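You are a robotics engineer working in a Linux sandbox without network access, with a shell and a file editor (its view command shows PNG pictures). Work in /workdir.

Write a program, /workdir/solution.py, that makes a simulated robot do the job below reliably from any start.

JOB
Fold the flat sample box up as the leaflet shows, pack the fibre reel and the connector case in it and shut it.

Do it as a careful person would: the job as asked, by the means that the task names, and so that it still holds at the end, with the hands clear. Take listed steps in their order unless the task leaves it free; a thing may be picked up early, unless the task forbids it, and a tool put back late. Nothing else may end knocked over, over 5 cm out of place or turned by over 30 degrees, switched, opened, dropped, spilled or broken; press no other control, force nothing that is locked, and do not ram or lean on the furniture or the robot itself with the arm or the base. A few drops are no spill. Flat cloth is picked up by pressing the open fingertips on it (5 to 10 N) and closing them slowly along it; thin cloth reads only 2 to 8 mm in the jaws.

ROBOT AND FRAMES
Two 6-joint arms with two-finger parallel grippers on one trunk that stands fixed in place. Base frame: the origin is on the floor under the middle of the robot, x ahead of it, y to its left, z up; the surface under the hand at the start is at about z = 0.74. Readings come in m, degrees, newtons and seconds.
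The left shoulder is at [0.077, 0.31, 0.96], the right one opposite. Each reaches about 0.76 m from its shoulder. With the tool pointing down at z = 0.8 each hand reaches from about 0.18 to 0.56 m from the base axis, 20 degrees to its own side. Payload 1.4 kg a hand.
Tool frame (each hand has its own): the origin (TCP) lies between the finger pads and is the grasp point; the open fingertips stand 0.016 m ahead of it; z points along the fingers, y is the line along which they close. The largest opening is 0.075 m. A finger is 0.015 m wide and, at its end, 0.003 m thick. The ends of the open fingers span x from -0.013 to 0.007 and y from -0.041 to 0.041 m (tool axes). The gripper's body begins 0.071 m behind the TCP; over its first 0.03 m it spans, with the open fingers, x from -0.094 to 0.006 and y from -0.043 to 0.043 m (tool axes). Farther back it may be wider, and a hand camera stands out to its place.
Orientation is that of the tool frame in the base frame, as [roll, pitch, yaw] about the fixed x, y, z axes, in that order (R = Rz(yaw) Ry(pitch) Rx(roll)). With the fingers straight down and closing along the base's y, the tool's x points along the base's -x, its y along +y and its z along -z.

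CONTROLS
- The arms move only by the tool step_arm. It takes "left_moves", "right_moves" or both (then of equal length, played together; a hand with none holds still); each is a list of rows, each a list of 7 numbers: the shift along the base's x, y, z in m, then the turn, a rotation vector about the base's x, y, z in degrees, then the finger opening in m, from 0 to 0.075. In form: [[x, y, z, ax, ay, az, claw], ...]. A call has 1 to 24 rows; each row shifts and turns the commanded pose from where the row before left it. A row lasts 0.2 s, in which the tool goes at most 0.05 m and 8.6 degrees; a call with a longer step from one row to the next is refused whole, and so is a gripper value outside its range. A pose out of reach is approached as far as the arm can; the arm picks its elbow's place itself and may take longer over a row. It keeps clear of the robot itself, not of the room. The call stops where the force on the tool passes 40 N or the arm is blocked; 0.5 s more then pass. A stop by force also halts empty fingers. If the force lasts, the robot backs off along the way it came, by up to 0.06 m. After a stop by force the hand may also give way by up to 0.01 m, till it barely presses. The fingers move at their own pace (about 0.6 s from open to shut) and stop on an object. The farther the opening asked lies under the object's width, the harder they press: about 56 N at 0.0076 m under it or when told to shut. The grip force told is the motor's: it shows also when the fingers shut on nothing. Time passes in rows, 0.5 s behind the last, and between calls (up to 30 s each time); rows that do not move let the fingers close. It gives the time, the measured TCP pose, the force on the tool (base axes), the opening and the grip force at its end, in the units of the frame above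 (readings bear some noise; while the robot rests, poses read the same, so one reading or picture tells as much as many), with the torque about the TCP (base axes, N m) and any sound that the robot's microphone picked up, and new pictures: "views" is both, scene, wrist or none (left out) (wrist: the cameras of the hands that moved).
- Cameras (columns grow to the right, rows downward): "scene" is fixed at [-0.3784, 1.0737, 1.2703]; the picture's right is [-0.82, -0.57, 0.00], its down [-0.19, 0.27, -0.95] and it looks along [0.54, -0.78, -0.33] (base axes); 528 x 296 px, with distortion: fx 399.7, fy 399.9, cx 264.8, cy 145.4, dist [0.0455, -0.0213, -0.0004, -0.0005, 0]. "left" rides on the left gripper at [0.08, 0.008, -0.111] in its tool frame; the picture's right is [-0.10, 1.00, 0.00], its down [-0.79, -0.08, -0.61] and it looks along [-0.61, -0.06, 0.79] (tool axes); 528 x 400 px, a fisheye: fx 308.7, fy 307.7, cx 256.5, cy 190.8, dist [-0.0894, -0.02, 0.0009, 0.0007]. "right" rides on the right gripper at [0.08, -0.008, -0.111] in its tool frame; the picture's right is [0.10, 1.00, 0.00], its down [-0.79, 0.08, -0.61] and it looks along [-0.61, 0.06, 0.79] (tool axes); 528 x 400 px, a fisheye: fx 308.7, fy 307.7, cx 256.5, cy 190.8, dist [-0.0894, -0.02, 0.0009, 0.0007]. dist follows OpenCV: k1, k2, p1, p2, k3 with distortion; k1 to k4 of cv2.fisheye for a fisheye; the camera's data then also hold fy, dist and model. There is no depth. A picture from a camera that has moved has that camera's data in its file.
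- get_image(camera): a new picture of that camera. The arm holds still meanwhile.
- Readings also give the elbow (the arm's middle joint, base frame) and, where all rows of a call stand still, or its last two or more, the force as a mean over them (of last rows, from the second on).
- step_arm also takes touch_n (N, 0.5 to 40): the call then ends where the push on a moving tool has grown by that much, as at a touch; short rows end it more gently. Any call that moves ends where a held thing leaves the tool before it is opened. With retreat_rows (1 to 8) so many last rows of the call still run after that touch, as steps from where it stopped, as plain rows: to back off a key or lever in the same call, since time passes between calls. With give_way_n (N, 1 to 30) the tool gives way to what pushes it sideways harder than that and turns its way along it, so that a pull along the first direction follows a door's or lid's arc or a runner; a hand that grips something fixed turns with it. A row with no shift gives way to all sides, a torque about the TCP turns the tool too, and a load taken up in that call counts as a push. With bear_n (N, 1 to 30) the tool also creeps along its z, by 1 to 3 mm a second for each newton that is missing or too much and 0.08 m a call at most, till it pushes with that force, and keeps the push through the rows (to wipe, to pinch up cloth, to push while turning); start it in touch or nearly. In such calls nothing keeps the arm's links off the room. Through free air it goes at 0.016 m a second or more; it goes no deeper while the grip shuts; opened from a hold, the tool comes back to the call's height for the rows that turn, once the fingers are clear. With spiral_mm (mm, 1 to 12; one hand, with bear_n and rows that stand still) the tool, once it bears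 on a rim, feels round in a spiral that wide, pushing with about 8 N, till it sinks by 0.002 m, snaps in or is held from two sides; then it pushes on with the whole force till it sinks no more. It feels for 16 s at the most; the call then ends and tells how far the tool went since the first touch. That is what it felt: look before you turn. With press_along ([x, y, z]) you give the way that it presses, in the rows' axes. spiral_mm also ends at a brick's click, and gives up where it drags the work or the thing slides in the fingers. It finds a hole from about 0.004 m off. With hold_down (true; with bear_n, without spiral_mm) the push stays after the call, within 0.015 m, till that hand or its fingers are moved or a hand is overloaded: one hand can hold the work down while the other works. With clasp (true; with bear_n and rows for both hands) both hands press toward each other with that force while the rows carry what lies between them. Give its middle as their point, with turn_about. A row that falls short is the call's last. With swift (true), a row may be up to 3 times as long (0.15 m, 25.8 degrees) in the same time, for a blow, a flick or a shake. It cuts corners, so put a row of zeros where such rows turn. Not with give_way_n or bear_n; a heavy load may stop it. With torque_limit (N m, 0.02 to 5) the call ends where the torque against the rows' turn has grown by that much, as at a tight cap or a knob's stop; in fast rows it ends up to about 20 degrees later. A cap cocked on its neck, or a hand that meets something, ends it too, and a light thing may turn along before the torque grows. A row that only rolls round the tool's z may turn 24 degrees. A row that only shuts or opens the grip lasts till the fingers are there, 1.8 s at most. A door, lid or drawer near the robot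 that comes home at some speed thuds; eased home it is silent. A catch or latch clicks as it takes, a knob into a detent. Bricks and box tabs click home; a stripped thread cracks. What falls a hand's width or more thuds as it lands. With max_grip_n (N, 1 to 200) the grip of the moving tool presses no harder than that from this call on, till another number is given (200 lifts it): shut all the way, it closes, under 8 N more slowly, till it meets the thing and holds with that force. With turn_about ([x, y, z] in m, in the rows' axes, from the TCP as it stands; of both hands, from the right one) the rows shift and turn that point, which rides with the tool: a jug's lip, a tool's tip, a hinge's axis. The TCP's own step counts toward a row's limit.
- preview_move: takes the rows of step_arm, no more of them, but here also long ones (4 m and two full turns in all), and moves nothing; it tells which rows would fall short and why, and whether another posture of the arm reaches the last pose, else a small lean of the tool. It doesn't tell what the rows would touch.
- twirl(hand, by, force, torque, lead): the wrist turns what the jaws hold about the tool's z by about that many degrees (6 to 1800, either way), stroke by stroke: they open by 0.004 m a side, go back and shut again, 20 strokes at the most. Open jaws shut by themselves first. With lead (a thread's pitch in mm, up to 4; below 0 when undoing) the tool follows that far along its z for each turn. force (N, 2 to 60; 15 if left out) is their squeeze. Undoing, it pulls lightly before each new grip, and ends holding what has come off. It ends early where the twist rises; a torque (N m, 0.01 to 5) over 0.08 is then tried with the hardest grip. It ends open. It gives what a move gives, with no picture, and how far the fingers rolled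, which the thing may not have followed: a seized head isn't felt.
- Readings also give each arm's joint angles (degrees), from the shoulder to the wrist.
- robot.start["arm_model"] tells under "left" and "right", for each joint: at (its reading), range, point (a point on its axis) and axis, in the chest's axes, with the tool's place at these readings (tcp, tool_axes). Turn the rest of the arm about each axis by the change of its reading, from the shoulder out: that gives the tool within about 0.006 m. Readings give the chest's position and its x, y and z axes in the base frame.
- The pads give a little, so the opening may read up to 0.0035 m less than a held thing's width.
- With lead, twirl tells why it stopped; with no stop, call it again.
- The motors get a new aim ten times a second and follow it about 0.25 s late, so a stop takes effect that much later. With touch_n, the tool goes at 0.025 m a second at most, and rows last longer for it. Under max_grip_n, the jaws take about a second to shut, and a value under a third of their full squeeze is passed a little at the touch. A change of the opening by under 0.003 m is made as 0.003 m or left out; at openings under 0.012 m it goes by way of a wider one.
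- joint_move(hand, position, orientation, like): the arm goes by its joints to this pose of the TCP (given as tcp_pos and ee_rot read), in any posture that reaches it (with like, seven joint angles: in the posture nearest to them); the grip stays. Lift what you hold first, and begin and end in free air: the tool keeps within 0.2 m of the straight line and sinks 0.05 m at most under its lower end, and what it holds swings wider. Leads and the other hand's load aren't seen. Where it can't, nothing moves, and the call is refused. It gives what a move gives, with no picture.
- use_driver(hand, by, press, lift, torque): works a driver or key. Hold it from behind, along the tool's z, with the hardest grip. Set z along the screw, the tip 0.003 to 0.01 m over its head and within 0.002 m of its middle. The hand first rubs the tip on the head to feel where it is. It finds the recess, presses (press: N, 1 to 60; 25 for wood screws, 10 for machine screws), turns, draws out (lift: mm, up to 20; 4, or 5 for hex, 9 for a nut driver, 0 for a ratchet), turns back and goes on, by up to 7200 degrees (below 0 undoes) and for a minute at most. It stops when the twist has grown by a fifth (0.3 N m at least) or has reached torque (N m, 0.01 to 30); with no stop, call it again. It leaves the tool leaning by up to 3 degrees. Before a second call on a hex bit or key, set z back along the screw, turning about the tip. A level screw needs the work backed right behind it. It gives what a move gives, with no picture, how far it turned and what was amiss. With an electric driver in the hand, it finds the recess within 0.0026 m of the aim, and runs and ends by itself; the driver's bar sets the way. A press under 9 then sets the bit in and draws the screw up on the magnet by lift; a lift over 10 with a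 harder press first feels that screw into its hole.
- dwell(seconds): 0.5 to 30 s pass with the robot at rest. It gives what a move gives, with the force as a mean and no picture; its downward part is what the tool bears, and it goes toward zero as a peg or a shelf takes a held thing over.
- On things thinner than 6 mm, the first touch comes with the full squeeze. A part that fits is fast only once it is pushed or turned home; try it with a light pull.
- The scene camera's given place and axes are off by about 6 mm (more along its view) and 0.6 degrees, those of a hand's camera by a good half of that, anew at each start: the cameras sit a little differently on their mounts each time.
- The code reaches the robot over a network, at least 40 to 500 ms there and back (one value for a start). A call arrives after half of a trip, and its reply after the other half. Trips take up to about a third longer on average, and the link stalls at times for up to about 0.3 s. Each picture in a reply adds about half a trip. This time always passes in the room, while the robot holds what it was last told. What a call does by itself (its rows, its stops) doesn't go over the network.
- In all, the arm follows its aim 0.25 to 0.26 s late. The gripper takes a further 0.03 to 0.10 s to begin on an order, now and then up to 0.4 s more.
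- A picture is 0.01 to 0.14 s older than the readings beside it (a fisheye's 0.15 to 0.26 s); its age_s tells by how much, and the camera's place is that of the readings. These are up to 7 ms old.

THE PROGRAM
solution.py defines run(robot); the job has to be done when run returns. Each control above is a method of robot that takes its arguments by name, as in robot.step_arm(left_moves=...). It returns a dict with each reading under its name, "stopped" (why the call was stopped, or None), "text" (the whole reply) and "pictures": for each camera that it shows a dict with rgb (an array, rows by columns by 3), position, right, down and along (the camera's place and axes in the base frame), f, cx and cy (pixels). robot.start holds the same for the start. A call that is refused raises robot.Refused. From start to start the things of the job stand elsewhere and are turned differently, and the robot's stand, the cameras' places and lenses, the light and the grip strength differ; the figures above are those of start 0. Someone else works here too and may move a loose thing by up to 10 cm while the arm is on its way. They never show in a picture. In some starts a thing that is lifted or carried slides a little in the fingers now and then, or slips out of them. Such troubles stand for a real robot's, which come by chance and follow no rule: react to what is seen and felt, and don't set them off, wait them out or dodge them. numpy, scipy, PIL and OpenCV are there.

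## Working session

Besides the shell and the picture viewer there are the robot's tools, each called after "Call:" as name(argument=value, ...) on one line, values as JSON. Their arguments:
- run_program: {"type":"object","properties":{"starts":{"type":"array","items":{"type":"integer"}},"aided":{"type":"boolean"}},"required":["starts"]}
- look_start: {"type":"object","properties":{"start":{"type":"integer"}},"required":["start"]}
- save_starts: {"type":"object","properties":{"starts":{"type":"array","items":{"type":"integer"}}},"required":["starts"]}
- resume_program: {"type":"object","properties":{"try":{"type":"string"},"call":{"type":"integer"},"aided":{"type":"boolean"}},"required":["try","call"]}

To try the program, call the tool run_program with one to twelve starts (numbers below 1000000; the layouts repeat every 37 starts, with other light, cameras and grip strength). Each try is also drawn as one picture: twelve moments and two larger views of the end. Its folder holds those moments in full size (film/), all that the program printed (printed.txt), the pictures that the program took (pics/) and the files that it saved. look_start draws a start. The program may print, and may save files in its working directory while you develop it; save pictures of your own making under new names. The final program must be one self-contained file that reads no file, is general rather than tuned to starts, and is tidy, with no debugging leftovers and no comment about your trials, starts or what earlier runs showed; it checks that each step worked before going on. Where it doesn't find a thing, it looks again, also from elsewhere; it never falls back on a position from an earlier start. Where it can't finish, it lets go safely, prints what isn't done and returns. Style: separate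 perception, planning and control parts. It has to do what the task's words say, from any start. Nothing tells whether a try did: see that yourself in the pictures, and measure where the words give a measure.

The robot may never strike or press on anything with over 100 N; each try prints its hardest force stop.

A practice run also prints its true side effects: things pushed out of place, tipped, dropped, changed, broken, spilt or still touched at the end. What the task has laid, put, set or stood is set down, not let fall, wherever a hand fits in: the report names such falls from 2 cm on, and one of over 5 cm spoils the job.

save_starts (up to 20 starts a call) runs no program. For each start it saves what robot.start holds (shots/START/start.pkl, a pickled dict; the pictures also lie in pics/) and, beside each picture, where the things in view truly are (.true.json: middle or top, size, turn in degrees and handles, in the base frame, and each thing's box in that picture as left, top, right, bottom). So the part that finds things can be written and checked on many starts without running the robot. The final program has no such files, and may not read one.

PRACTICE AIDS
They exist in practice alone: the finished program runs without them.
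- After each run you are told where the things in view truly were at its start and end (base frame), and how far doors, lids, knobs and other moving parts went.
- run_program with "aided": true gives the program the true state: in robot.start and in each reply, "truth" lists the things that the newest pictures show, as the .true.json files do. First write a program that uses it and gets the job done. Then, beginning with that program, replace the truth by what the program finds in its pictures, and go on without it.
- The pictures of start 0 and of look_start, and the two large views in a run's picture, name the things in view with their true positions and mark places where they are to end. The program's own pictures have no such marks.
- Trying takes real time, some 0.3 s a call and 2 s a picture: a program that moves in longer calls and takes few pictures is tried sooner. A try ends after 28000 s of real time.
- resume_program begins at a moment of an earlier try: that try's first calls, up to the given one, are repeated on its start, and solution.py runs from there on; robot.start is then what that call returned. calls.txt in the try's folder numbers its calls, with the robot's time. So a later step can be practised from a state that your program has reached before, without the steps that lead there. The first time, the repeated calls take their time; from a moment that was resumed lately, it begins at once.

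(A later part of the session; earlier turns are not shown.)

```bash
cd /workdir; cat src/35_track.py; cat dev/tt.py; cat dev/ob.py
```

```text
NAMES = list(PANELS)
CREASES = NAMES[1:]


def _panel_edges():
    """Points round all panels of the flat blank: place, direction, number of the panel, and whether on a cut edge."""
    parts = []
    for number, (name, (parent, _, _, outline)) in enumerate(PANELS.items()):
        ring = np.c_[outline, np.full(len(outline), CARD / 2)]
        points, directions = along_segments(zip(ring, np.roll(ring, -1, 0)), 0.0025, 0.001)
        joined = [each for each in PANELS if each == parent or PANELS[each][0] == name]
        cut = np.min([(points[:, :2] @ BORDERS[each][:, :2].T + BORDERS[each][:, 2]).max(1) for each in joined], axis=0) > 0.0006
        parts.append((points, directions, np.full(len(points), number), cut))
    return [np.concatenate(column) for column in zip(*parts)]


EDGE_POINTS, EDGE_DIRECTIONS, EDGE_PANEL, EDGE_CUT = _panel_edges()
RINGS = [spread_out(np.c_[[*panel[3], panel[3][0]], np.full(len(panel[3]) + 1, CARD / 2)], 0.025) for panel in PANELS.values()]
RING_PANEL = np.concatenate([np.full(len(ring), number) for number, ring in enumerate(RINGS)])
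RING_POINTS, RING_ENDS = np.concatenate(RINGS), np.cumsum([len(ring) for ring in RINGS])[:-1]
ALL_BORDERS = np.array([np.resize(BORDERS[name], (8, 3)) for name in PANELS])


def posed(poses, panels, points):
    """Points of the flat blank, each moved with its panel."""
    return np.einsum("nij,nj->ni", poses[panels, :3, :3], points) + poses[panels, :3, 3]


def in_sight(poses, panels, points):
    """Which points no other panel hides; poses and points are in the camera's frame."""
    back = inv(poses)
    eyes, rays = back[:, None, :3, 3], points @ back[:, :3, :3].transpose(0, 2, 1)
    shares = (CARD / 2 - eyes[..., 2]) / (rays[..., 2] + 1e-12)
    crossings = (eyes + shares[..., None] * rays)[..., :2]
    inside = (crossings @ ALL_BORDERS[..., :2].transpose(0, 2, 1) + ALL_BORDERS[:, None, :, 2]).max(-1) < 0.0005
    return ~(inside & (shares > 0) & (shares < 0.995) & (panels != np.arange(len(poses))[:, None])).any(0)


class Sight:
    """What a picture says about the box: where there is card, and where there are edges."""

    def __init__(self, picture):
        self.picture, self.view = picture, inv(picture.pose)
        rows, columns = np.indices(picture.grey.shape)
        free = picture.shows(np.stack([columns, rows], -1)) & (cv2.dilate(picture.hidden, np.ones((5, 5))) == 0)
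        free &= cv2.dilate(np.uint8(picture.blue | picture.yellow), np.ones((7, 7))) == 0
        self.free = cv2.erode(np.float32(free), np.ones((5, 5)))
        self.votes = cv2.resize(np.float32(free * (2 * picture.card - 1)), None, fx=0.5, fy=0.5, interpolation=cv2.INTER_AREA)
        shade = np.log(picture.grey + 0.08)
        slope = cv2.Sobel(shade, -1, 1, 0) ** 2 + cv2.Sobel(shade, -1, 0, 1) ** 2
        rough = np.sqrt(cv2.GaussianBlur(slope, (0, 0), 1.3)) / 8
        usual = np.median(np.r_[rough[free & picture.card], 0.008])
        self.rough = np.log(rough / (0.012 + 1.5 * usual) + 0.3)
        self.edges = np.clip(self.rough, -0.6, 1.2) * self.free

    def silhouette(self, poses, scale):
        pixels = self.picture.project(posed(self.view @ poses, RING_PANEL, RING_POINTS))
        mask = np.zeros([int(scale * size) for size in self.free.shape], np.uint8)
        for ring in np.split(np.int32(8 * (scale * (pixels + 0.5) - 0.5)), RING_ENDS):
            cv2.fillPoly(mask, [ring], 1, shift=3)
        return mask

    def cover(self, poses):
        """How much card the panels cover, less what else they cover."""
        return cv2.sumElems(self.votes * self.silhouette(poses, 0.5))[0]

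    def edge_fit(self, poses, chosen):
        """How well some points of the cut edges lie on edges of the picture."""
        poses = self.view @ poses
        points = posed(poses, EDGE_PANEL[chosen], EDGE_POINTS[chosen])
        pixels = self.picture.project(points[in_sight(poses, EDGE_PANEL[chosen], points)])
        pixels = pixels[np.unique((pixels // 3) @ (1, 4096), return_index=True)[1]]
        return self.picture.sample(self.edges, pixels).sum()

    def measure(self, poses, reach):
        """Look across the model's edges. Returns for all that are in sight: panel, point of the flat blank,
        pixel found, direction of the search times its weight, and whether anything was found."""
        picture, local = self.picture, self.view @ poses
        points = posed(local, EDGE_PANEL, EDGE_POINTS)
        directions = np.einsum("nij,nj->ni", local[EDGE_PANEL, :3, :3], EDGE_DIRECTIONS)
        facing = np.sign((local[EDGE_PANEL, :3, 2] * points).sum(1))
        directions *= -facing[:, None]
        outward = np.cross(directions, points / norm(points, axis=1)[:, None])
        outward /= norm(outward, axis=1)[:, None] + 1e-9
        face = CARD / 2 * np.sign((local[EDGE_PANEL, :3, 2] * outward).sum(1))
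        rims = EDGE_POINTS + face[:, None] * UP
        beyond = picture.project(posed(local, EDGE_PANEL, rims) + 0.008 * norm(points, axis=1)[:, None] * outward)
        outer = picture.sample(self.silhouette(poses, 1), beyond) == 0
        seen = in_sight(local, EDGE_PANEL, points) & (picture.sample(self.free, picture.project(points)) > 0.9)
        parts = []
        for chosen, flat, image, kind, least, weight in ((seen & outer, rims, picture.warmth, "edge", 0.03, 1.0),
                                                         (seen & ~outer & EDGE_CUT, EDGE_POINTS, -self.rough, "line", 0.1, 0.4)):
            found, normals, hit = search_across(picture, image, IDENTITY, posed(local, EDGE_PANEL, flat)[chosen],
                                                directions[chosen], reach, kind, least)
            if kind == "line":
                hit &= picture.sample(self.rough, found) > 0.1
            parts.append((EDGE_PANEL[chosen], flat[chosen], found, weight * normals, hit))
        return [np.concatenate(column) for column in zip(*parts)]


class Tracker:
    """Fits the pose of the box and the angles of its creases to pictures.

    A state is x, y and heading of the box and then all angles, in mm and degrees. A rocked box lies on its lid."""

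    def __init__(self, pictures, expected, spreads, rocked):
        self.sights, self.rocked = [Sight(picture) for picture in pictures], rocked
        self.prior = self.state_of(expected)
        self.spreads = np.array([12, 12, 5] + [spreads.get(name, 1.5) for name in CREASES], float)

    @staticmethod
    def state_of(box):
        return np.r_[1000 * box.pose[:2, 3], np.degrees(heading(box.pose)), [box.angle(name) for name in CREASES]]

    @staticmethod
    def box_of(state):
        return Box(on_table(*state[:2] / 1000, np.radians(state[2])), zip(CREASES, state[3:]))

    def poses(self, state):
        motions = panel_poses(dict(zip(CREASES, state[3:])))
        pose = on_table(*state[:2] / 1000, np.radians(state[2]))
        return (pose @ rocking(motions) if self.rocked else pose) @ np.array([motions[name] for name in NAMES])

    def score(self, state, edges=None):
        poses = self.poses(state)
        score = -6 * np.log1p(((state - self.prior) / self.spreads)[3:] ** 2 / 2).sum()
        for sight in self.sights:
            score += 0.25 * sight.cover(poses) + (0 if edges is None else sight.edge_fit(poses, edges))
        return score

    def slide(self, state, steps):
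        """Shift and turn the box while that makes its outline fit better."""
        moves = np.array([move for move in product((-1, 0, 1), repeat=3) if 0 < np.count_nonzero(move) < 3]) * (1, 1, 0.35)
        best = self.score(state)
        for step in steps:
            for _ in range(12):
                tried = state + np.pad(step * moves, ((0, 0), (0, len(CREASES))))
                scores = [self.score(each) for each in tried]
                if max(scores) <= best:
                    break
                best, state = max(scores), tried[np.argmax(scores)]
        return state

    def scan(self, state, name, span):
        """The state with the best angle of one crease."""
        index, family = 3 + CREASES.index(name), [name]
        for each in CREASES:
            family += [each] * (PANELS[each][0] in family)
        edges = EDGE_CUT & np.isin(EDGE_PANEL, [NAMES.index(each) for each in family + [PANELS[name][0]]])
        low, step = (-65 if "ear" in kind(name) else -5), 0.035 / FOLDS.get(kind(name), (0.04,))[0] ** 0.6 * 12
        angles = state[index] + step * np.arange(-(span // step), span // step + 1)
        tried = [np.r_[state[:index], angle, state[index + 1:]] for angle in angles if low < angle < 135 or angle == state[index]]
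        return max(tried, key=lambda each: self.score(each, edges))

    def search(self, before):
        """Find the state roughly; it may lie anywhere between how the box was before and how it is expected."""
        change = np.r_[0, 0, 0, (self.prior - self.state_of(before))[3:]]
        state = self.slide(self.prior, (12, 5))
        if abs(change).max() > 1:
            state = max((state - share * change for share in np.arange(-0.2, 1.01, 0.05)), key=lambda each: self.score(each, EDGE_CUT))
        for wide, steps in ((8, (5, 2)), (1.2, (2,))):
            state = self.slide(state, steps)
            for name, spread in zip(CREASES, self.spreads[3:]):
                if spread > 2:
                    state = self.scan(state, name, wide * spread)
        return state

    def refine(self, state):
        """Fit the state, and small errors of the cameras' poses, to the edges.

        Returns the state, its standard errors and for each panel the number of edge points sought and fitted."""
        count, scale = len(state), np.r_[0.001, 0.001, 0.001, 0.004, 0.004, 0.004]
        x, views = np.r_[state, np.zeros(6 * len(self.sights))], [sight.view for sight in self.sights]
        for reach in (5, 4, 3, 2):
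            measures = [sight.measure(self.poses(x[:count]), reach) for sight in self.sights]

            def misfit(x):
                poses, errors = self.poses(x[:count]), []
                for sight, view, error, (panels, points, found, normals, hit) in zip(
                        self.sights, views, x[count:].reshape(-1, 6), measures):
                    sight.view = from_vector(scale * error) @ view
                    errors.append(((sight.picture.project(posed(sight.view @ poses, panels, points)) - found) * normals).sum(1) * hit)
                return np.concatenate(errors)

            for _ in range(2):
                errors = misfit(x)
                slopes = np.array([misfit(x + 0.01 * unit) - errors for unit in np.eye(len(x))]).T / 0.01
                weights = 0.3 / (1 + (errors / (0.25 * reach)) ** 2)
                away = np.r_[x[:count] - self.prior, x[count:]]
                pull = 1 / np.r_[self.spreads ** 2 + away[:count] ** 2 / 3, np.ones(len(x) - count)]
                doubt = inv(slopes.T * weights @ slopes + np.diag(pull))
                x = x - doubt @ (slopes.T @ (weights * errors) + pull * away)
            errors = misfit(x)
        panels, hits = (np.concatenate([measure[column] for measure in measures]) for column in (0, 4))
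        tallies = [np.bincount(panels, weights, len(NAMES)) for weights in (None, hits & (abs(errors) < 1))]
        return x[:count], np.sqrt(np.diag(doubt))[:count], dict(zip(NAMES, zip(*tallies)))


"""tracker test: tt.py run... [-v] [-n=call,...]"""
from ob import *
import time
from dj import TN
from h import SHORT
SH={k:SHORT[v] for k,v in TN.items()}
def spreads(before,exp,name):
    S={n:3 for n in exp.raised if abs(exp.angle(n))>4}
    if name in PANELS and name!='floor':
        for n in PANELS:
            if PANELS[n][0]==name or PANELS[name][0]==n and abs(exp.angle(n))>4: S[n]=10
        S[name]=15
    for n in CREASES:
        if abs(exp.angle(n)-before.angle(n))>6: S[n]=15
    return S
def test(run,only=None,V=False):
    O=obs(run);before=None;out=[];ims=[];E=[]
    for o in O:
        exp=Box(*o['prior']);true=Box(*o['true']);b,before=before or Box(exp.pose),true
        if only and o['n'] not in only: continue
        c=time.process_time();pics=[pic(r) for r in o['pics']]
        t=Tracker(pics,exp,spreads(b,exp,o['name']),o['rocked']);s0=t.search(b);s,sd,tal=t.refine(s0)
        e=s-t.state_of(true);e[2]=(e[2]+180)%360-180;fresh=[True]*3+['flat sample box '+TN[n] in o['fresh'] for n in CREASES];e=e*fresh
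        q=sum(v[1] for v in tal.values())/max(1,sum(v[0] for v in tal.values()));E.append(np.r_[e,q])
        bad=[f"{SH[n]}{true.angle(n):.0f}{e[3+i]:+.0f}s{sd[3+i]:.0f}({tal[n][1]:.0f}/{tal[n][0]})" for i,n in enumerate(CREASES) if abs(e[3+i])>(4 if n!='rim' else 12)]
        if V or bad or norm(e[:2]-np.median(np.array(E)[:,:2],0))>3 or abs(e[2])>1: out.append(f"{run[4:]} {o['n']} {SH.get(o['name'],'')}{'R'*o['rocked']} e{e[:3].round(1)} q{100*q:.0f} t{time.process_time()-c:.1f} "+' '.join(bad))
        if only:
            p=pics[0];p.pose=inv(t.sights[0].view);ims.append(draw(p,lying(t.box_of(s),o['rocked']))[:600])
    E=np.array(E);out.append(f"{run} n={len(E)} med {np.median(E[:,:3],0)} sd {E[:,:3].std(0)} q {np.percentile(E[:,-1],[0,10,50])}")
    if ims: common.save('/tmp/v.png',common.grid(ims,2))
    return '\n'.join(out)
if __name__=='__main__':
    R=[a for a in sys.argv[1:] if a[0]!='-'];only=next(([int(x) for x in a[3:].split(',')] for a in sys.argv if a[:3]=='-n='),None)
    from multiprocessing import Pool
    print(*Pool(2).starmap(test,[(r,only,'-v' in sys.argv) for r in R],1),sep='\n')
"""observation dataset helpers"""
import sys,os,glob,pickle;sys.path.insert(0,'/workdir/dev')
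os.environ['OMP_NUM_THREADS']=os.environ['OPENBLAS_NUM_THREADS']='1'
import numpy as np,cv2,sol,common
from sol import *
cv2.setNumThreads(1)
np.set_printoptions(suppress=True,linewidth=200,precision=2)
def pic(r):
    p=Picture.__new__(Picture);p.__dict__.update({k:r[k] for k in('rgb','pose','hand','focal','centre','data')});p.classify()
    p.hidden=np.unpackbits(r['hidden'])[:p.grey.size].reshape(p.grey.shape);return p
def obs(run): return pickle.load(open(f'/workdir/runs/{run}/obs.pkl','rb'))
def lying(box,rock): return box.rocked() if rock else box
def draw(p,box,col=(0,255,0),im=None,k=2):
    im=cv2.resize(p.rgb,None,fx=k,fy=k,interpolation=cv2.INTER_CUBIC) if im is None else im
    if box is not None:
      for n in PANELS:
        o=box.outline(n);pts=np.concatenate([np.linspace(a,b,8) for a,b in zip(o,np.roll(o,-1,0))])
        cv2.polylines(im,[np.int32((p.pixels(pts)*k+(k-1)/2)*8)],True,col,1,cv2.LINE_AA,3)
    return im
```

```bash
cd /workdir; time python3 dev/tt.py 086_start19 086_start1 086_start9 086_start3
```

```text
start19 102 sLR e[-2.1  0.   0.3] q89 t0.4 sL0+5s2(45/47)
start19 117 sL e[-0.2  1.4  0.3] q78 t0.3 sL52+4s1(39/61) feL0+5s1(19/54) beL0-7s1(17/36)
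start19 138 sL e[ 0.6  0.5 -0.2] q66 t0.3 sL89-30s1(55/146) feL-31+8s2(25/66)
start19 159 sRR e[ 2.9 -1.2 -0. ] q91 t0.4 sR1+9s3(61/62) beR1-5s3(46/51)
start19 311 beR e[-0.9 -3.8  0. ] q88 t0.3 
start19 362 beL e[-1.9 -1.9  0.3] q87 t0.3 sL71+4s1(52/62)
start19 408 fr e[ 0.8 -1.4 -0.1] q90 t0.3 fr30+8s3(34/36) in10-10s1(15/15)
start19 429 fr e[ 1.1 -2.  -0.1] q88 t0.3 rim82+14s10(1/4) feL90-7s2(11/29)
start19 468  e[-0.8 -0.3  0.5] q85 t0.2 feR90+4s3(7/31)
start19 488 wRR e[-0.2 -4.4  0. ] q73 t0.3 wR100-6s4(40/78)
start19 514 wL e[ 0.  -0.6  0.6] q88 t0.4 wL39+5s2(36/47)
start19 542 wLR e[1.8 2.1 0.2] q84 t0.4 
start19 575 flapR e[ 1.4 -1.7  0.6] q77 t0.4 flap72-7s15(0/1)
start19 609 lid e[-0.8  1.9 -0.1] q60 t0.6 wL99-8s3(14/54)
start19 672 lid e[ 0.5  1.  -0.1] q77 t0.6 beR96+4s3(1/1) wL99-18s3(23/36)
086_start19 n=39 med [-0.0715  0.0398  0.1031] sd [1.1847 1.5555 0.2316] q [0.6036 0.7566 0.8663]
start1 95 sLR e[-3.2  2.3  0.6] q88 t0.4 sL0+5s1(60/62)
start1 110 sL e[-1.7  3.7 -0.2] q76 t0.3 
start1 150 sRR e[ 2.7 -1.7  0.3] q86 t0.4 sR1+9s3(58/62)
start1 164 sR e[-0.5  0.8  0.3] q82 t0.3 feR1-8s7(1/13)
start1 185 sR e[1.7 0.5 0.3] q90 t0.3 feR-12+9s3(15/26)
start1 211 feR e[-0.5  1.3  0.1] q73 t0.3 sL88+5s2(10/32)
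start1 276 beR e[-0.4 -0.9  0.1] q78 t0.3 beR99+5s2(34/66)
start1 331 sR e[1.3 0.8 0.6] q78 t0.3 beR99+4s2(35/58)
start1 362 fr e[ 1.8 -0.4 -0.1] q84 t0.3 fr18+7s3(32/36) in12-12s1(9/22)
start1 386 fr e[ 2.  -1.1  0.1] q86 t0.3 rim80+16s10(0/4) in99-5s11(67/71) feR90-8s2(23/42)
start1 415 wR e[ 2.5 -0.6  0.2] q87 t0.3 wR32+7s3(53/67)
start1 488 wLR e[0.6 0.7 0.1] q73 t0.4 wL99-41s2(52/118)
start1 552 lid e[-0.1 -0.3 -0.4] q56 t0.6 wL99+8s7(3/8)
start1 570  e[ 2.5 -2.4  0.3] q72 t0.3 
start1 615 lid e[ 0.  -0.7 -0. ] q61 t0.5 lid93-7s4(0/10) flap87-37s10(43/72) beR93+5s3(2/2) wL99-13s8(5/35)
086_start1 n=37 med [0.0596 0.0197 0.1201] sd [1.3114 1.3234 0.2452] q [0.5605 0.7285 0.8514]
start9 90 sRR e[-1.8  1.4 -0.3] q86 t0.3 sR0+5s2(59/62)
start9 105 sR e[-1.4  0.2  0. ] q69 t0.3 feR-0+8s2(14/55) beR0-6s1(9/43)
start9 195 sL e[-1.   0.6 -0. ] q91 t0.3 feL-27+4s7(9/12)
start9 344 fr e[ 1.5 11.6 -0. ] q52 t0.3 fr29+11s3(16/34) in10-10s1(39/49) feL84+10s3(24/55)
start9 366 fr e[ 0.7  2.5 -0.1] q84 t0.4 rim79+16s10(1/4) in100-5s11(68/69) feR90-6s2(14/31) feL90-6s2(14/34)
start9 469 flap e[-0.9  0.6  0.3] q89 t0.4 flap40-4s3(80/81)
start9 496 flapR e[ 0.7 -0.6 -0.4] q88 t0.4 flap47+9s12(14/16)
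start9 511 flapR e[ 0.5 -0.8 -0.4] q76 t0.4 flap79-11s3(52/98)
start9 542 lid e[-1.6 -2.6 -0.6] q59 t0.6 
086_start9 n=35 med [-0.2603  0.587  -0.0778] sd [0.9782 2.2148 0.2193] q [0.5246 0.7029 0.8531]
start3 98 sLR e[3.5 1.3 0.2] q85 t0.3 sL-0+7s2(15/18)
start3 114 sL e[-1.2 -0.2  0.1] q87 t0.3 lid19-6s3(1/2) sL52-4s2(59/62) beL-0+4s5(16/20)
start3 153 sRR e[-2.1  1.9  0. ] q88 t0.4 sR1+6s2(56/62)
start3 167 sR e[ 0.4 -0.7  0.8] q72 t0.3 feR0-4s2(17/55)
086_start3 n=9 med [ 0.3629 -0.0926  0.0987] sd [1.6523 1.0281 0.2382] q [0.7163 0.7949 0.8548]
real	0m23.537s
user	0m37.705s
sys	0m0.324s
```

```bash
cd /workdir; cat src/80_job.py src/20_box.py
```

```text
# ---------------------------------------------------------------------------
# The job
# ---------------------------------------------------------------------------

class Job:
    def __init__(self, robot):
        self.rig = Rig(robot)
        self.planner = Planner(self.rig, None, Box(on_table(0, 0, 0)))
        self.tactics = Tactics(self.planner)
        self.worker = Worker(self.rig, self.planner)
        self.lookout = Lookout(self.worker)

    @property
    def box(self):
        return self.planner.box

    def expect(self, folds):
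        self.planner.box = self.box.folded(folds)

    def position(self, steps, focus):
        """Move the box until it lies well for some steps."""
        for _ in range(3):
            worth, move = self.tactics.place_for(self.box, steps, focus)
            self.worker.note("position", 1000 * worth, move)
            if move is None:
                return
            if isinstance(move, Carry):
                self.worker.carry(move)
            else:
                self.worker.drag(*move.drags)
            self.planner.box = self.box.at(move.poses[-1])
            self.lookout.observe()
            if self.tactics.worth(self.box, steps, worth - 0.004) > worth - 0.004:
                return

    def planned(self, method, name):
        plan = method(self.box, name, self.worker.hold)
        self.worker.note("plan", name, 1000 * plan.worth, plan.stroke, plan.hold, plan.rock)
        if plan.worth < -0.03:
            raise Trouble(f"the hands cannot get at the {kind(name)}")
        return plan

    def ready(self, method, name):
        """Plan a stroke and put the holding hand in place."""
        plan = self.planned(method, name)
        self.worker.press(plan.hold)
        return plan.stroke

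    def lid_ajar(self, least):
        """Bend the lid's crease a little, so that the blank rocks and its edges can be got under."""
        for _ in range(5):
            if self.box.angle("lid") >= least:
                return
            if self.box.angle("lid") < 3.5:
                self.position([(self.tactics.prise, "lid"), (self.tactics.lift, "lid")], (0, 0.2))
                self.expect({"lid": springs_back(self.worker.prise(self.ready(self.tactics.prise, "lid")))})
            else:
                self.position([(self.tactics.lift, "lid")], (0, 0.2))
                self.worker.lift(self.ready(self.tactics.lift, "lid"))
                self.expect({"lid": 28})
            self.lookout.observe("lid")
        raise Trouble("the lid cannot be lifted")

    def ajar(self, name, least, focus):
        """Bend a flat panel so far that it stays off the table."""
        for _ in range(4):
            if self.box.angle(name) >= least:
                return
            self.lid_ajar(15)
            self.position([(self.tactics.pinch, name)], focus)
            plan = self.planned(self.tactics.pinch, name)
            self.worker.let_go()
            if plan.rock:
                level = self.box
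                self.worker.press(plan.rock)
                self.planner.box = level.sagged()
                self.lookout.observe(name)
                plan.stroke.rocking = self.box.rocked().pose @ inv(level.pose)
            self.worker.pinch(plan.stroke, plan.hold)
            self.expect({name: 48})
            self.lookout.observe(name)
        if self.box.angle(name) < least:
            raise Trouble(f"the {kind(name)} cannot be lifted")

    def fold_over(self, name, focus, low, high, end, seconds=0):
        """Crease a panel until it comes to rest between two angles."""
        self.position([(self.tactics.sweep, name)], focus)
        for _ in range(3):
            self.worker.sweep(self.ready(self.tactics.sweep, name), self.box.angle(name), end, seconds)
            self.expect({name: (low + high) / 2})
            self.lookout.observe(name)
            if self.box.angle(name) >= low:
                break
            end = min(174, end + ((low + high) / 2 - self.box.angle(name)) / 0.85)

    def square(self, name, least):
        """Set a side upright again that has been pushed outward."""
        if self.box.angle(name) < least:
            self.position([(self.tactics.square, name)], (name[1] * 0.06, 0))
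            self.worker.carry(self.planned(self.tactics.square, name).stroke)
            self.expect({name: 80})
            self.lookout.observe(name)

    def tuck_ear(self, name, low, high, end, seconds=0):
        for _ in range(3):
            if self.box.angle(name) >= low:
                return
            self.position([(self.tactics.tuck, name)], (name[1] * 0.06, -0.07 if name[0] == "front ear" else 0.07))
            self.square(("side", name[1]), 72)
            self.worker.tuck(self.ready(self.tactics.tuck, name), self.box.angle(name), end, seconds)
            self.expect({name: (low + high) / 2})
            self.lookout.observe(name)
            end = min(174, end + 8)

    def roll_front(self):
        for side in SIDES:
            self.square(side, 84)
        self.ajar("front", 15, (0, -0.06))
        self.position([(self.tactics.roll, "front")], (0, -0.06))
        self.worker.roll(self.ready(self.tactics.roll, "front"), self.box.angle("front") + 0.5 * self.box.angle("rim"))
        self.expect({"front": 90, "rim": 90, "inner": 90})
        self.lookout.observe("front")

    def raise_back(self):
        for _ in range(3):
            self.position([(self.tactics.raise_back, "back"), (self.tactics.shut, "back")], (0, 0.06))
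            stroke = self.ready(self.tactics.raise_back, "back")
            self.worker.raise_back(stroke)
            self.worker.release_back(stroke)
            self.expect({"back": 38, "lid": 32})
            self.lookout.observe("lid")
            if self.box.angle("back") > 24:
                return
        raise Trouble("the back wall does not stay up")

    def shut(self):
        self.position([(self.tactics.shut, "back")], (0, 0.03))
        plan = self.planned(self.tactics.shut, "back")
        self.worker.let_go()
        self.worker.shut(plan.stroke, plan.horn, plan.hold, self.box.angle("flap"))
        self.expect({"back": 87, "lid": 92, "flap": 87})
        self.lookout.observe("lid")

    def transfer(self, item, targets):
        """Bring an item to one of the places that a function gives. It is looked at again from just above."""
        worker = self.worker
        worker.let_go()
        for _ in range(7):
            move = self.tactics.transfer(item, targets(item))
            if move is None:
                self.draw_near(item)
                continue
            self.worker.note("transfer", item.name, move.hand, 1000 * move.target[:2, 3], 1000 * max(pose[2, 3] - TABLE_Z for pose in move.way))
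            worker.make_way(move)
            worker.go(move.hand, move.goal(item.pose, OPEN, 0.055))
            pose = find_item(item, [self.rig.look(move.hand)])
            if pose is None:
                self.lookout.locate(item)
                continue
            turned = wrap(2 * (heading(pose) - heading(item.pose))) / 2 * (item.name == "case")
            moved = norm(pose[:3, 3] - item.pose[:3, 3]) + 0.1 * abs(turned)
            item.pose = frame(pose[:3, 3], turn(UP, heading(item.pose) + turned))
            self.worker.note("moved", 1000 * moved)
            if moved < 0.02:
                if worker.transfer(move):
                    return
                self.lookout.locate(item)
        raise Trouble(f"the {item.name} cannot be carried")

    def draw_near(self, item):
        """Slide an item that cannot be taken toward the robot."""
        drag = self.tactics.draw_near(item)
        if drag is None:
            raise Trouble(f"the {item.name} is out of reach")
        self.worker.drag(drag)
        item.pose = frame(drag.path[-1] - drag.path[0]) @ item.pose
        self.lookout.locate(item)

    def put_aside(self):
        """Find the items and clear the middle of the table of them."""
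        planner, pictures = self.planner, self.lookout.pictures
        plain, first = plan_view(pictures, "plain", (0.4, -0.42), 0.25, 0.005, TABLE_Z)
        plain = cv2.blur(plain, (25, 25))
        for name in Item.SIZES:
            item = Item(name, on_table(0.45, -0.2, 0))
            pose = find_item(item, pictures, True)
            if pose is None:
                self.lookout.locate(item)
            else:
                item.pose = pose
            planner.items[name] = item

        def places(item):
            nearest = max(0.28, planner.room.edge[0, 3] + 0.055)
            spots = [np.array([nearest + x, y, TABLE_Z]) for x in np.arange(0, 0.22, 0.035) for y in (-0.405, -0.435, -0.465, -0.5)]
            spots = [spot for spot in spots if all(norm(each.pose[:3, 3] - spot) > 0.09 for each in planner.items.values() if each is not item)]
            liked = nearest + 0.105 * (item.name == "case")
            costs = [0.05 * (1 - plain[tuple(((spot[:2] - first) / 0.005).astype(int))]) + 0.05 * abs(spot[1] + 0.435)
                     + 0.05 * abs(spot[0] - liked) for spot in spots]
            turns = (0, 1, 2, 3) if item.name == "case" else np.arange(0, 4, 0.5)
            return [(on_table(*spots[i][:2], np.pi / 2 * quarters), costs[i] - min(costs)) for i in np.argsort(costs)[:5] for quarters in turns]

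        for item in sorted(planner.items.values(), key=lambda item: norm(item.pose[:2, 3] - (0.3, -0.4))):
            if item.pose[1, 3] > -0.385:
                self.transfer(item, places)

    def pack(self):
        """Lay the case along one side of the box and the reel beside it."""
        def places(item):
            packed = [apply(inv(self.box.pose), each.pose[:3, 3]) for each in self.planner.items.values() if each is not item]
            sides = [-np.sign(x) for x, y, _ in packed if max(abs(x), abs(y)) < HALF_X] or [1, -1]
            turns = (90, 270) if item.name == "case" else range(0, 360, 30)
            return [(self.box.pose @ frame((0.034 * side, 0.003, CARD), rz(angle)), 0) for side in sides for angle in turns]

        for name in ("case", "reel"):
            self.transfer(self.planner.items[name], places)
            self.lookout.observe("floor")
        self.planner.items = {}

    def steps(self):
        """The steps of the job, each with what it brings about."""
        steps = [("looking round", self.lookout.survey), ("clearing the table", self.put_aside),
                 ("loosening the lid", lambda: self.lid_ajar(22))]
        steps += [("raising a side", self.fold_side)] * 2
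        steps += [("tucking in a front ear", partial(self.tuck_ear, ear, 80, 92, 161)) for ear in FRONT_EARS]
        steps += [("tucking in a back ear", partial(self.tuck_ear, ear, 89, 100, 171, 1)) for ear in BACK_EARS]
        steps += [("rolling the front wall", self.roll_front)]
        steps += [("creasing a wing", partial(self.fold_tuck, wing, 88, 104, 172, 2)) for wing in WINGS]
        steps += [("creasing the flap", partial(self.fold_tuck, "flap", 55, 75, 128))]
        return steps + [("raising the back wall", self.raise_back), ("packing", self.pack), ("shutting the lid", self.shut)]

    def fold_side(self):
        """Fold up a side that is not yet up; of two, the one that is easier to get at."""
        sides = [side for side in SIDES if self.box.angle(side) < 60]
        name = max(sides, key=lambda side: len(sides) > 1 and self.tactics.place_for(
            self.box, [(self.tactics.pinch, side)], (side[1] * 0.06, 0))[0])
        self.ajar(name, 12, (name[1] * 0.06, 0))
        self.fold_over(name, (name[1] * 0.06, 0), 85, 93, 158)

    def fold_tuck(self, name, *details):
        focus = (0, 0.24) if name == "flap" else (name[1] * 0.06, 0.2)
        self.ajar(name, 30, focus)
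        self.fold_over(name, focus, *details)
# ---------------------------------------------------------------------------
# Model of the box. Box frame: origin on the table under the middle of the floor panel,
# y toward the lid, z up. A sign s (+1 or -1) names the side toward +x or -x.
# ---------------------------------------------------------------------------

CARD = 0.003
HALF_X, HALF_Y, WALL = 0.0865, 0.0765, 0.043
EAR_Y, LID_Y, FLAP_Y, WING_X, TUCK = 0.0731, 0.1196, 0.2626, 0.0822, 0.035
LID = FLAP_Y - LID_Y


def _panels():
    """name: (parent, point on the crease, axis that folds it up, outline in the flat blank)."""
    def both(half):
        return half + [(-x, y) for x, y in half[::-1]]

    table = {
        "floor": (None, (0, 0), (1, 0, 0), both([(86.5, -76.5), (86.5, 76.5)])),
        "front": ("floor", (0, -76.5), (-1, 0, 0), both([(87.5, -119.5), (87.5, -76.5)])),
        "rim": ("front", (0, -119.5), (-1, 0, 0), both([(84, -126.3), (84, -119.5)])),
        "inner": ("rim", (0, -126.3), (-1, 0, 0), both(
            [(29, -168), (31, -170.8), (63, -170.8), (65, -168), (81.3, -168), (83.5, -126.3)])),
        "back": ("floor", (0, 76.5), (1, 0, 0), both([(86.5, 76.5), (86.5, 119.6)])),
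        "lid": ("back", (0, 119.6), (1, 0, 0), both([(82.2, 119.6), (82.2, 262.6)])),
        "flap": ("lid", (0, 262.6), (1, 0, 0), both([(78.5, 262.6), (65, 297.5)])),
    }
    for s in (1, -1):
        def put(name, parent, point, axis, outline):
            table[name, s] = (parent, (s * point[0], point[1]), axis,
                              [(s * x, y) for x, y in outline][::s])
        put("side", "floor", (86.5, 0), (0, -s, 0),
            [(86.5, -73.1), (129.5, -73.1), (129.5, 73.1), (86.5, 73.1)])
        put("front ear", ("side", s), (108, -73.1), (-1, 0, 0),
            [(89.5, -129), (117, -129), (127.5, -107), (127.5, -73.1), (89.5, -73.1)])
        put("back ear", ("side", s), (108, 73.1), (1, 0, 0),
            [(89.5, 73.1), (127.5, 73.1), (127.5, 103), (117, 124), (89.5, 124)])
        put("wing", "lid", (82.2, 190), (0, -s, 0),
            [(82.2, 124), (92, 129), (102, 138), (110.5, 149.5), (117.2, 163), (117.2, 243.5),
             (82.2, 256)])
    return {name: (parent, np.r_[np.array(point) / 1000, CARD / 2], axis, np.array(outline) / 1000)
            for name, (parent, point, axis, outline) in table.items()}


PANELS = _panels()
SIDES, WINGS, FRONT_EARS, BACK_EARS = ([(name, 1), (name, -1)] for name in ("side", "wing", "front ear", "back ear"))
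FRONT_PARTS = ["front", "rim", "inner"] + FRONT_EARS
BACK_PARTS = ["back", "lid", "flap"] + WINGS + BACK_EARS


def panel_poses(folds):
    """Motion of each panel from the flat blank, for crease angles given in degrees."""
    poses = {None: np.eye(4)}
    for name, (parent, point, axis, _) in PANELS.items():
        angle = folds.get(name, 0)
        poses[name] = poses[parent] @ hinge(point, axis, np.radians(angle)) if angle else poses[parent]
    return poses


def rocking(motions):
    """How the box moves when its lid is pressed onto the table."""
    return frame((0, apply(motions["back"], (0, LID_Y, 0))[1] - LID_Y, 0)) @ inv(motions["lid"])


BENT, RESTING = (13, 21, 44, 79, 103, 128, 145, 168, 173), (0, 7, 20, 39, 52, 67, 82, 94, 101)


def springs_back(angle):
    """The angle at which a crease comes to rest after it has been bent to an angle."""
    return np.interp(angle, BENT, RESTING)


def crease_strain(angle, rest):
    """The share of its full moment with which a crease resists at an angle."""
    return np.clip((angle - rest) / (np.interp(rest, RESTING, BENT) - max(rest, 0)), 0, 1)


def _borders(outline):
    """Half planes (a, b, c) with a x + b y + c <= 0 inside the outline's convex hull."""
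    return ConvexHull(outline).equations


BORDERS = {name: _borders(panel[3]) for name, panel in PANELS.items()}


class Box:
    """The box as it is believed to be: its pose and the angles of its creases."""

    def __init__(self, pose, folds=()):
        self.pose, self.folds = pose, dict(folds)
        self.motions = panel_poses(self.folds)
        self.raised = [name for name, panel in PANELS.items()
                       if (np.c_[panel[3], np.ones(len(panel[3]))] @ (pose @ self.motions[name])[2, [0, 1, 3]]).max()
                       > TABLE_Z + 0.006]

    def at(self, pose):
        """The same box, slid over the table to another pose."""
        box = copy(self)
        box.pose = pose
        return box

    def folded(self, folds):
        return Box(self.pose, {**self.folds, **folds})

    def sagged(self):
        """The box with its creases as they yield to the floor's weight when that hangs from the lid."""
        return self.folded({"lid": 0.8 * self.angle("lid") - 3, "back": self.angle("back") - 2.5})

    def rocked(self):
        """The box as it lies when its lid is pressed onto the table."""
        return Box(self.pose @ rocking(self.motions), self.folds)

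    def on(self, name, x, y):
        """Where a point of the flat blank's upper face is, that lies on a panel."""
        return apply(self.pose @ self.motions[name], (x, y, CARD))

    def angle(self, name):
        return self.folds.get(name, 0)

    def point(self, x, y, z=CARD):
        return apply(self.pose, (x, y, z))

    def crease(self, name, along=0):
        """Frame on a crease: x across the parent panel, y along the crease, z out of the parent."""
        parent, point, axis, _ = PANELS[name]
        local = frame(point + along * abs(np.array(axis)), np.array([cross(axis, UP), axis, UP]).T)
        return self.pose @ self.motions[parent] @ local

    def outline(self, name):
        outline = PANELS[name][3]
        return apply(self.pose @ self.motions[name], np.c_[outline, np.full(len(outline), CARD / 2)])

    def corners(self):
        return np.concatenate([self.outline(name) for name in PANELS])

    def middle(self):
        """About the centre of mass."""
        return self.point(0, 0.055, 0)

    def gap(self, balls, ignored=()):
        """Least distance from balls to the panels that stand off the table."""
        least = 1.0
        for name in self.raised:
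            if name not in ignored:
                pose = self.pose @ self.motions[name]
                points = (balls[:, :3] - pose[:3, 3]) @ pose[:3, :3]
                beside = (points[:, :2] @ BORDERS[name][:, :2].T + BORDERS[name][:, 2]).max(1)
                off = np.hypot(np.maximum(beside, 0), points[:, 2] - CARD / 2)
                least = min(least, (off - balls[:, 3]).min() - CARD / 2)
        return least
```

```bash
cd /workdir; python3 dev/tt.py 086_start19 -n=138,575,609,672; cp /tmp/v.png /tmp/v1.png; python3 dev/tt.py 086_start1 -n=488,615,552,386; cp /tmp/v.png /tmp/v2.png
```

```text
start19 138 sL e[ 0.6  0.5 -0.2] q66 t0.3 sL89-30s1(55/146) feL-31+8s2(25/66)
start19 575 flapR e[ 1.4 -1.7  0.6] q77 t0.3 flap72-7s15(0/1)
start19 609 lid e[-0.8  1.9 -0.1] q60 t0.5 wL99-8s3(14/54)
start19 672 lid e[ 0.5  1.  -0.1] q77 t0.5 beR96+4s3(1/1) wL99-18s3(23/36)
086_start19 n=4 med [ 0.5657  0.7505 -0.0874] sd [0.8139 1.3046 0.306 ] q [0.6036 0.6195 0.7122]
start1 386 fr e[ 2.  -1.1  0.1] q86 t0.3 rim80+16s10(0/4) in99-5s11(67/71) feR90-8s2(23/42)
start1 488 wLR e[0.6 0.7 0.1] q73 t0.3 wL99-41s2(52/118)
start1 552 lid e[-0.1 -0.3 -0.4] q56 t0.5 wL99+8s7(3/8)
start1 615 lid e[ 0.  -0.7 -0. ] q61 t0.5 lid93-7s4(0/10) flap87-37s10(43/72) beR93+5s3(2/2) wL99-13s8(5/35)
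086_start1 n=4 med [ 0.3125 -0.5291  0.0188] sd [0.831  0.6429 0.1926] q [0.5605 0.5748 0.6714]
```

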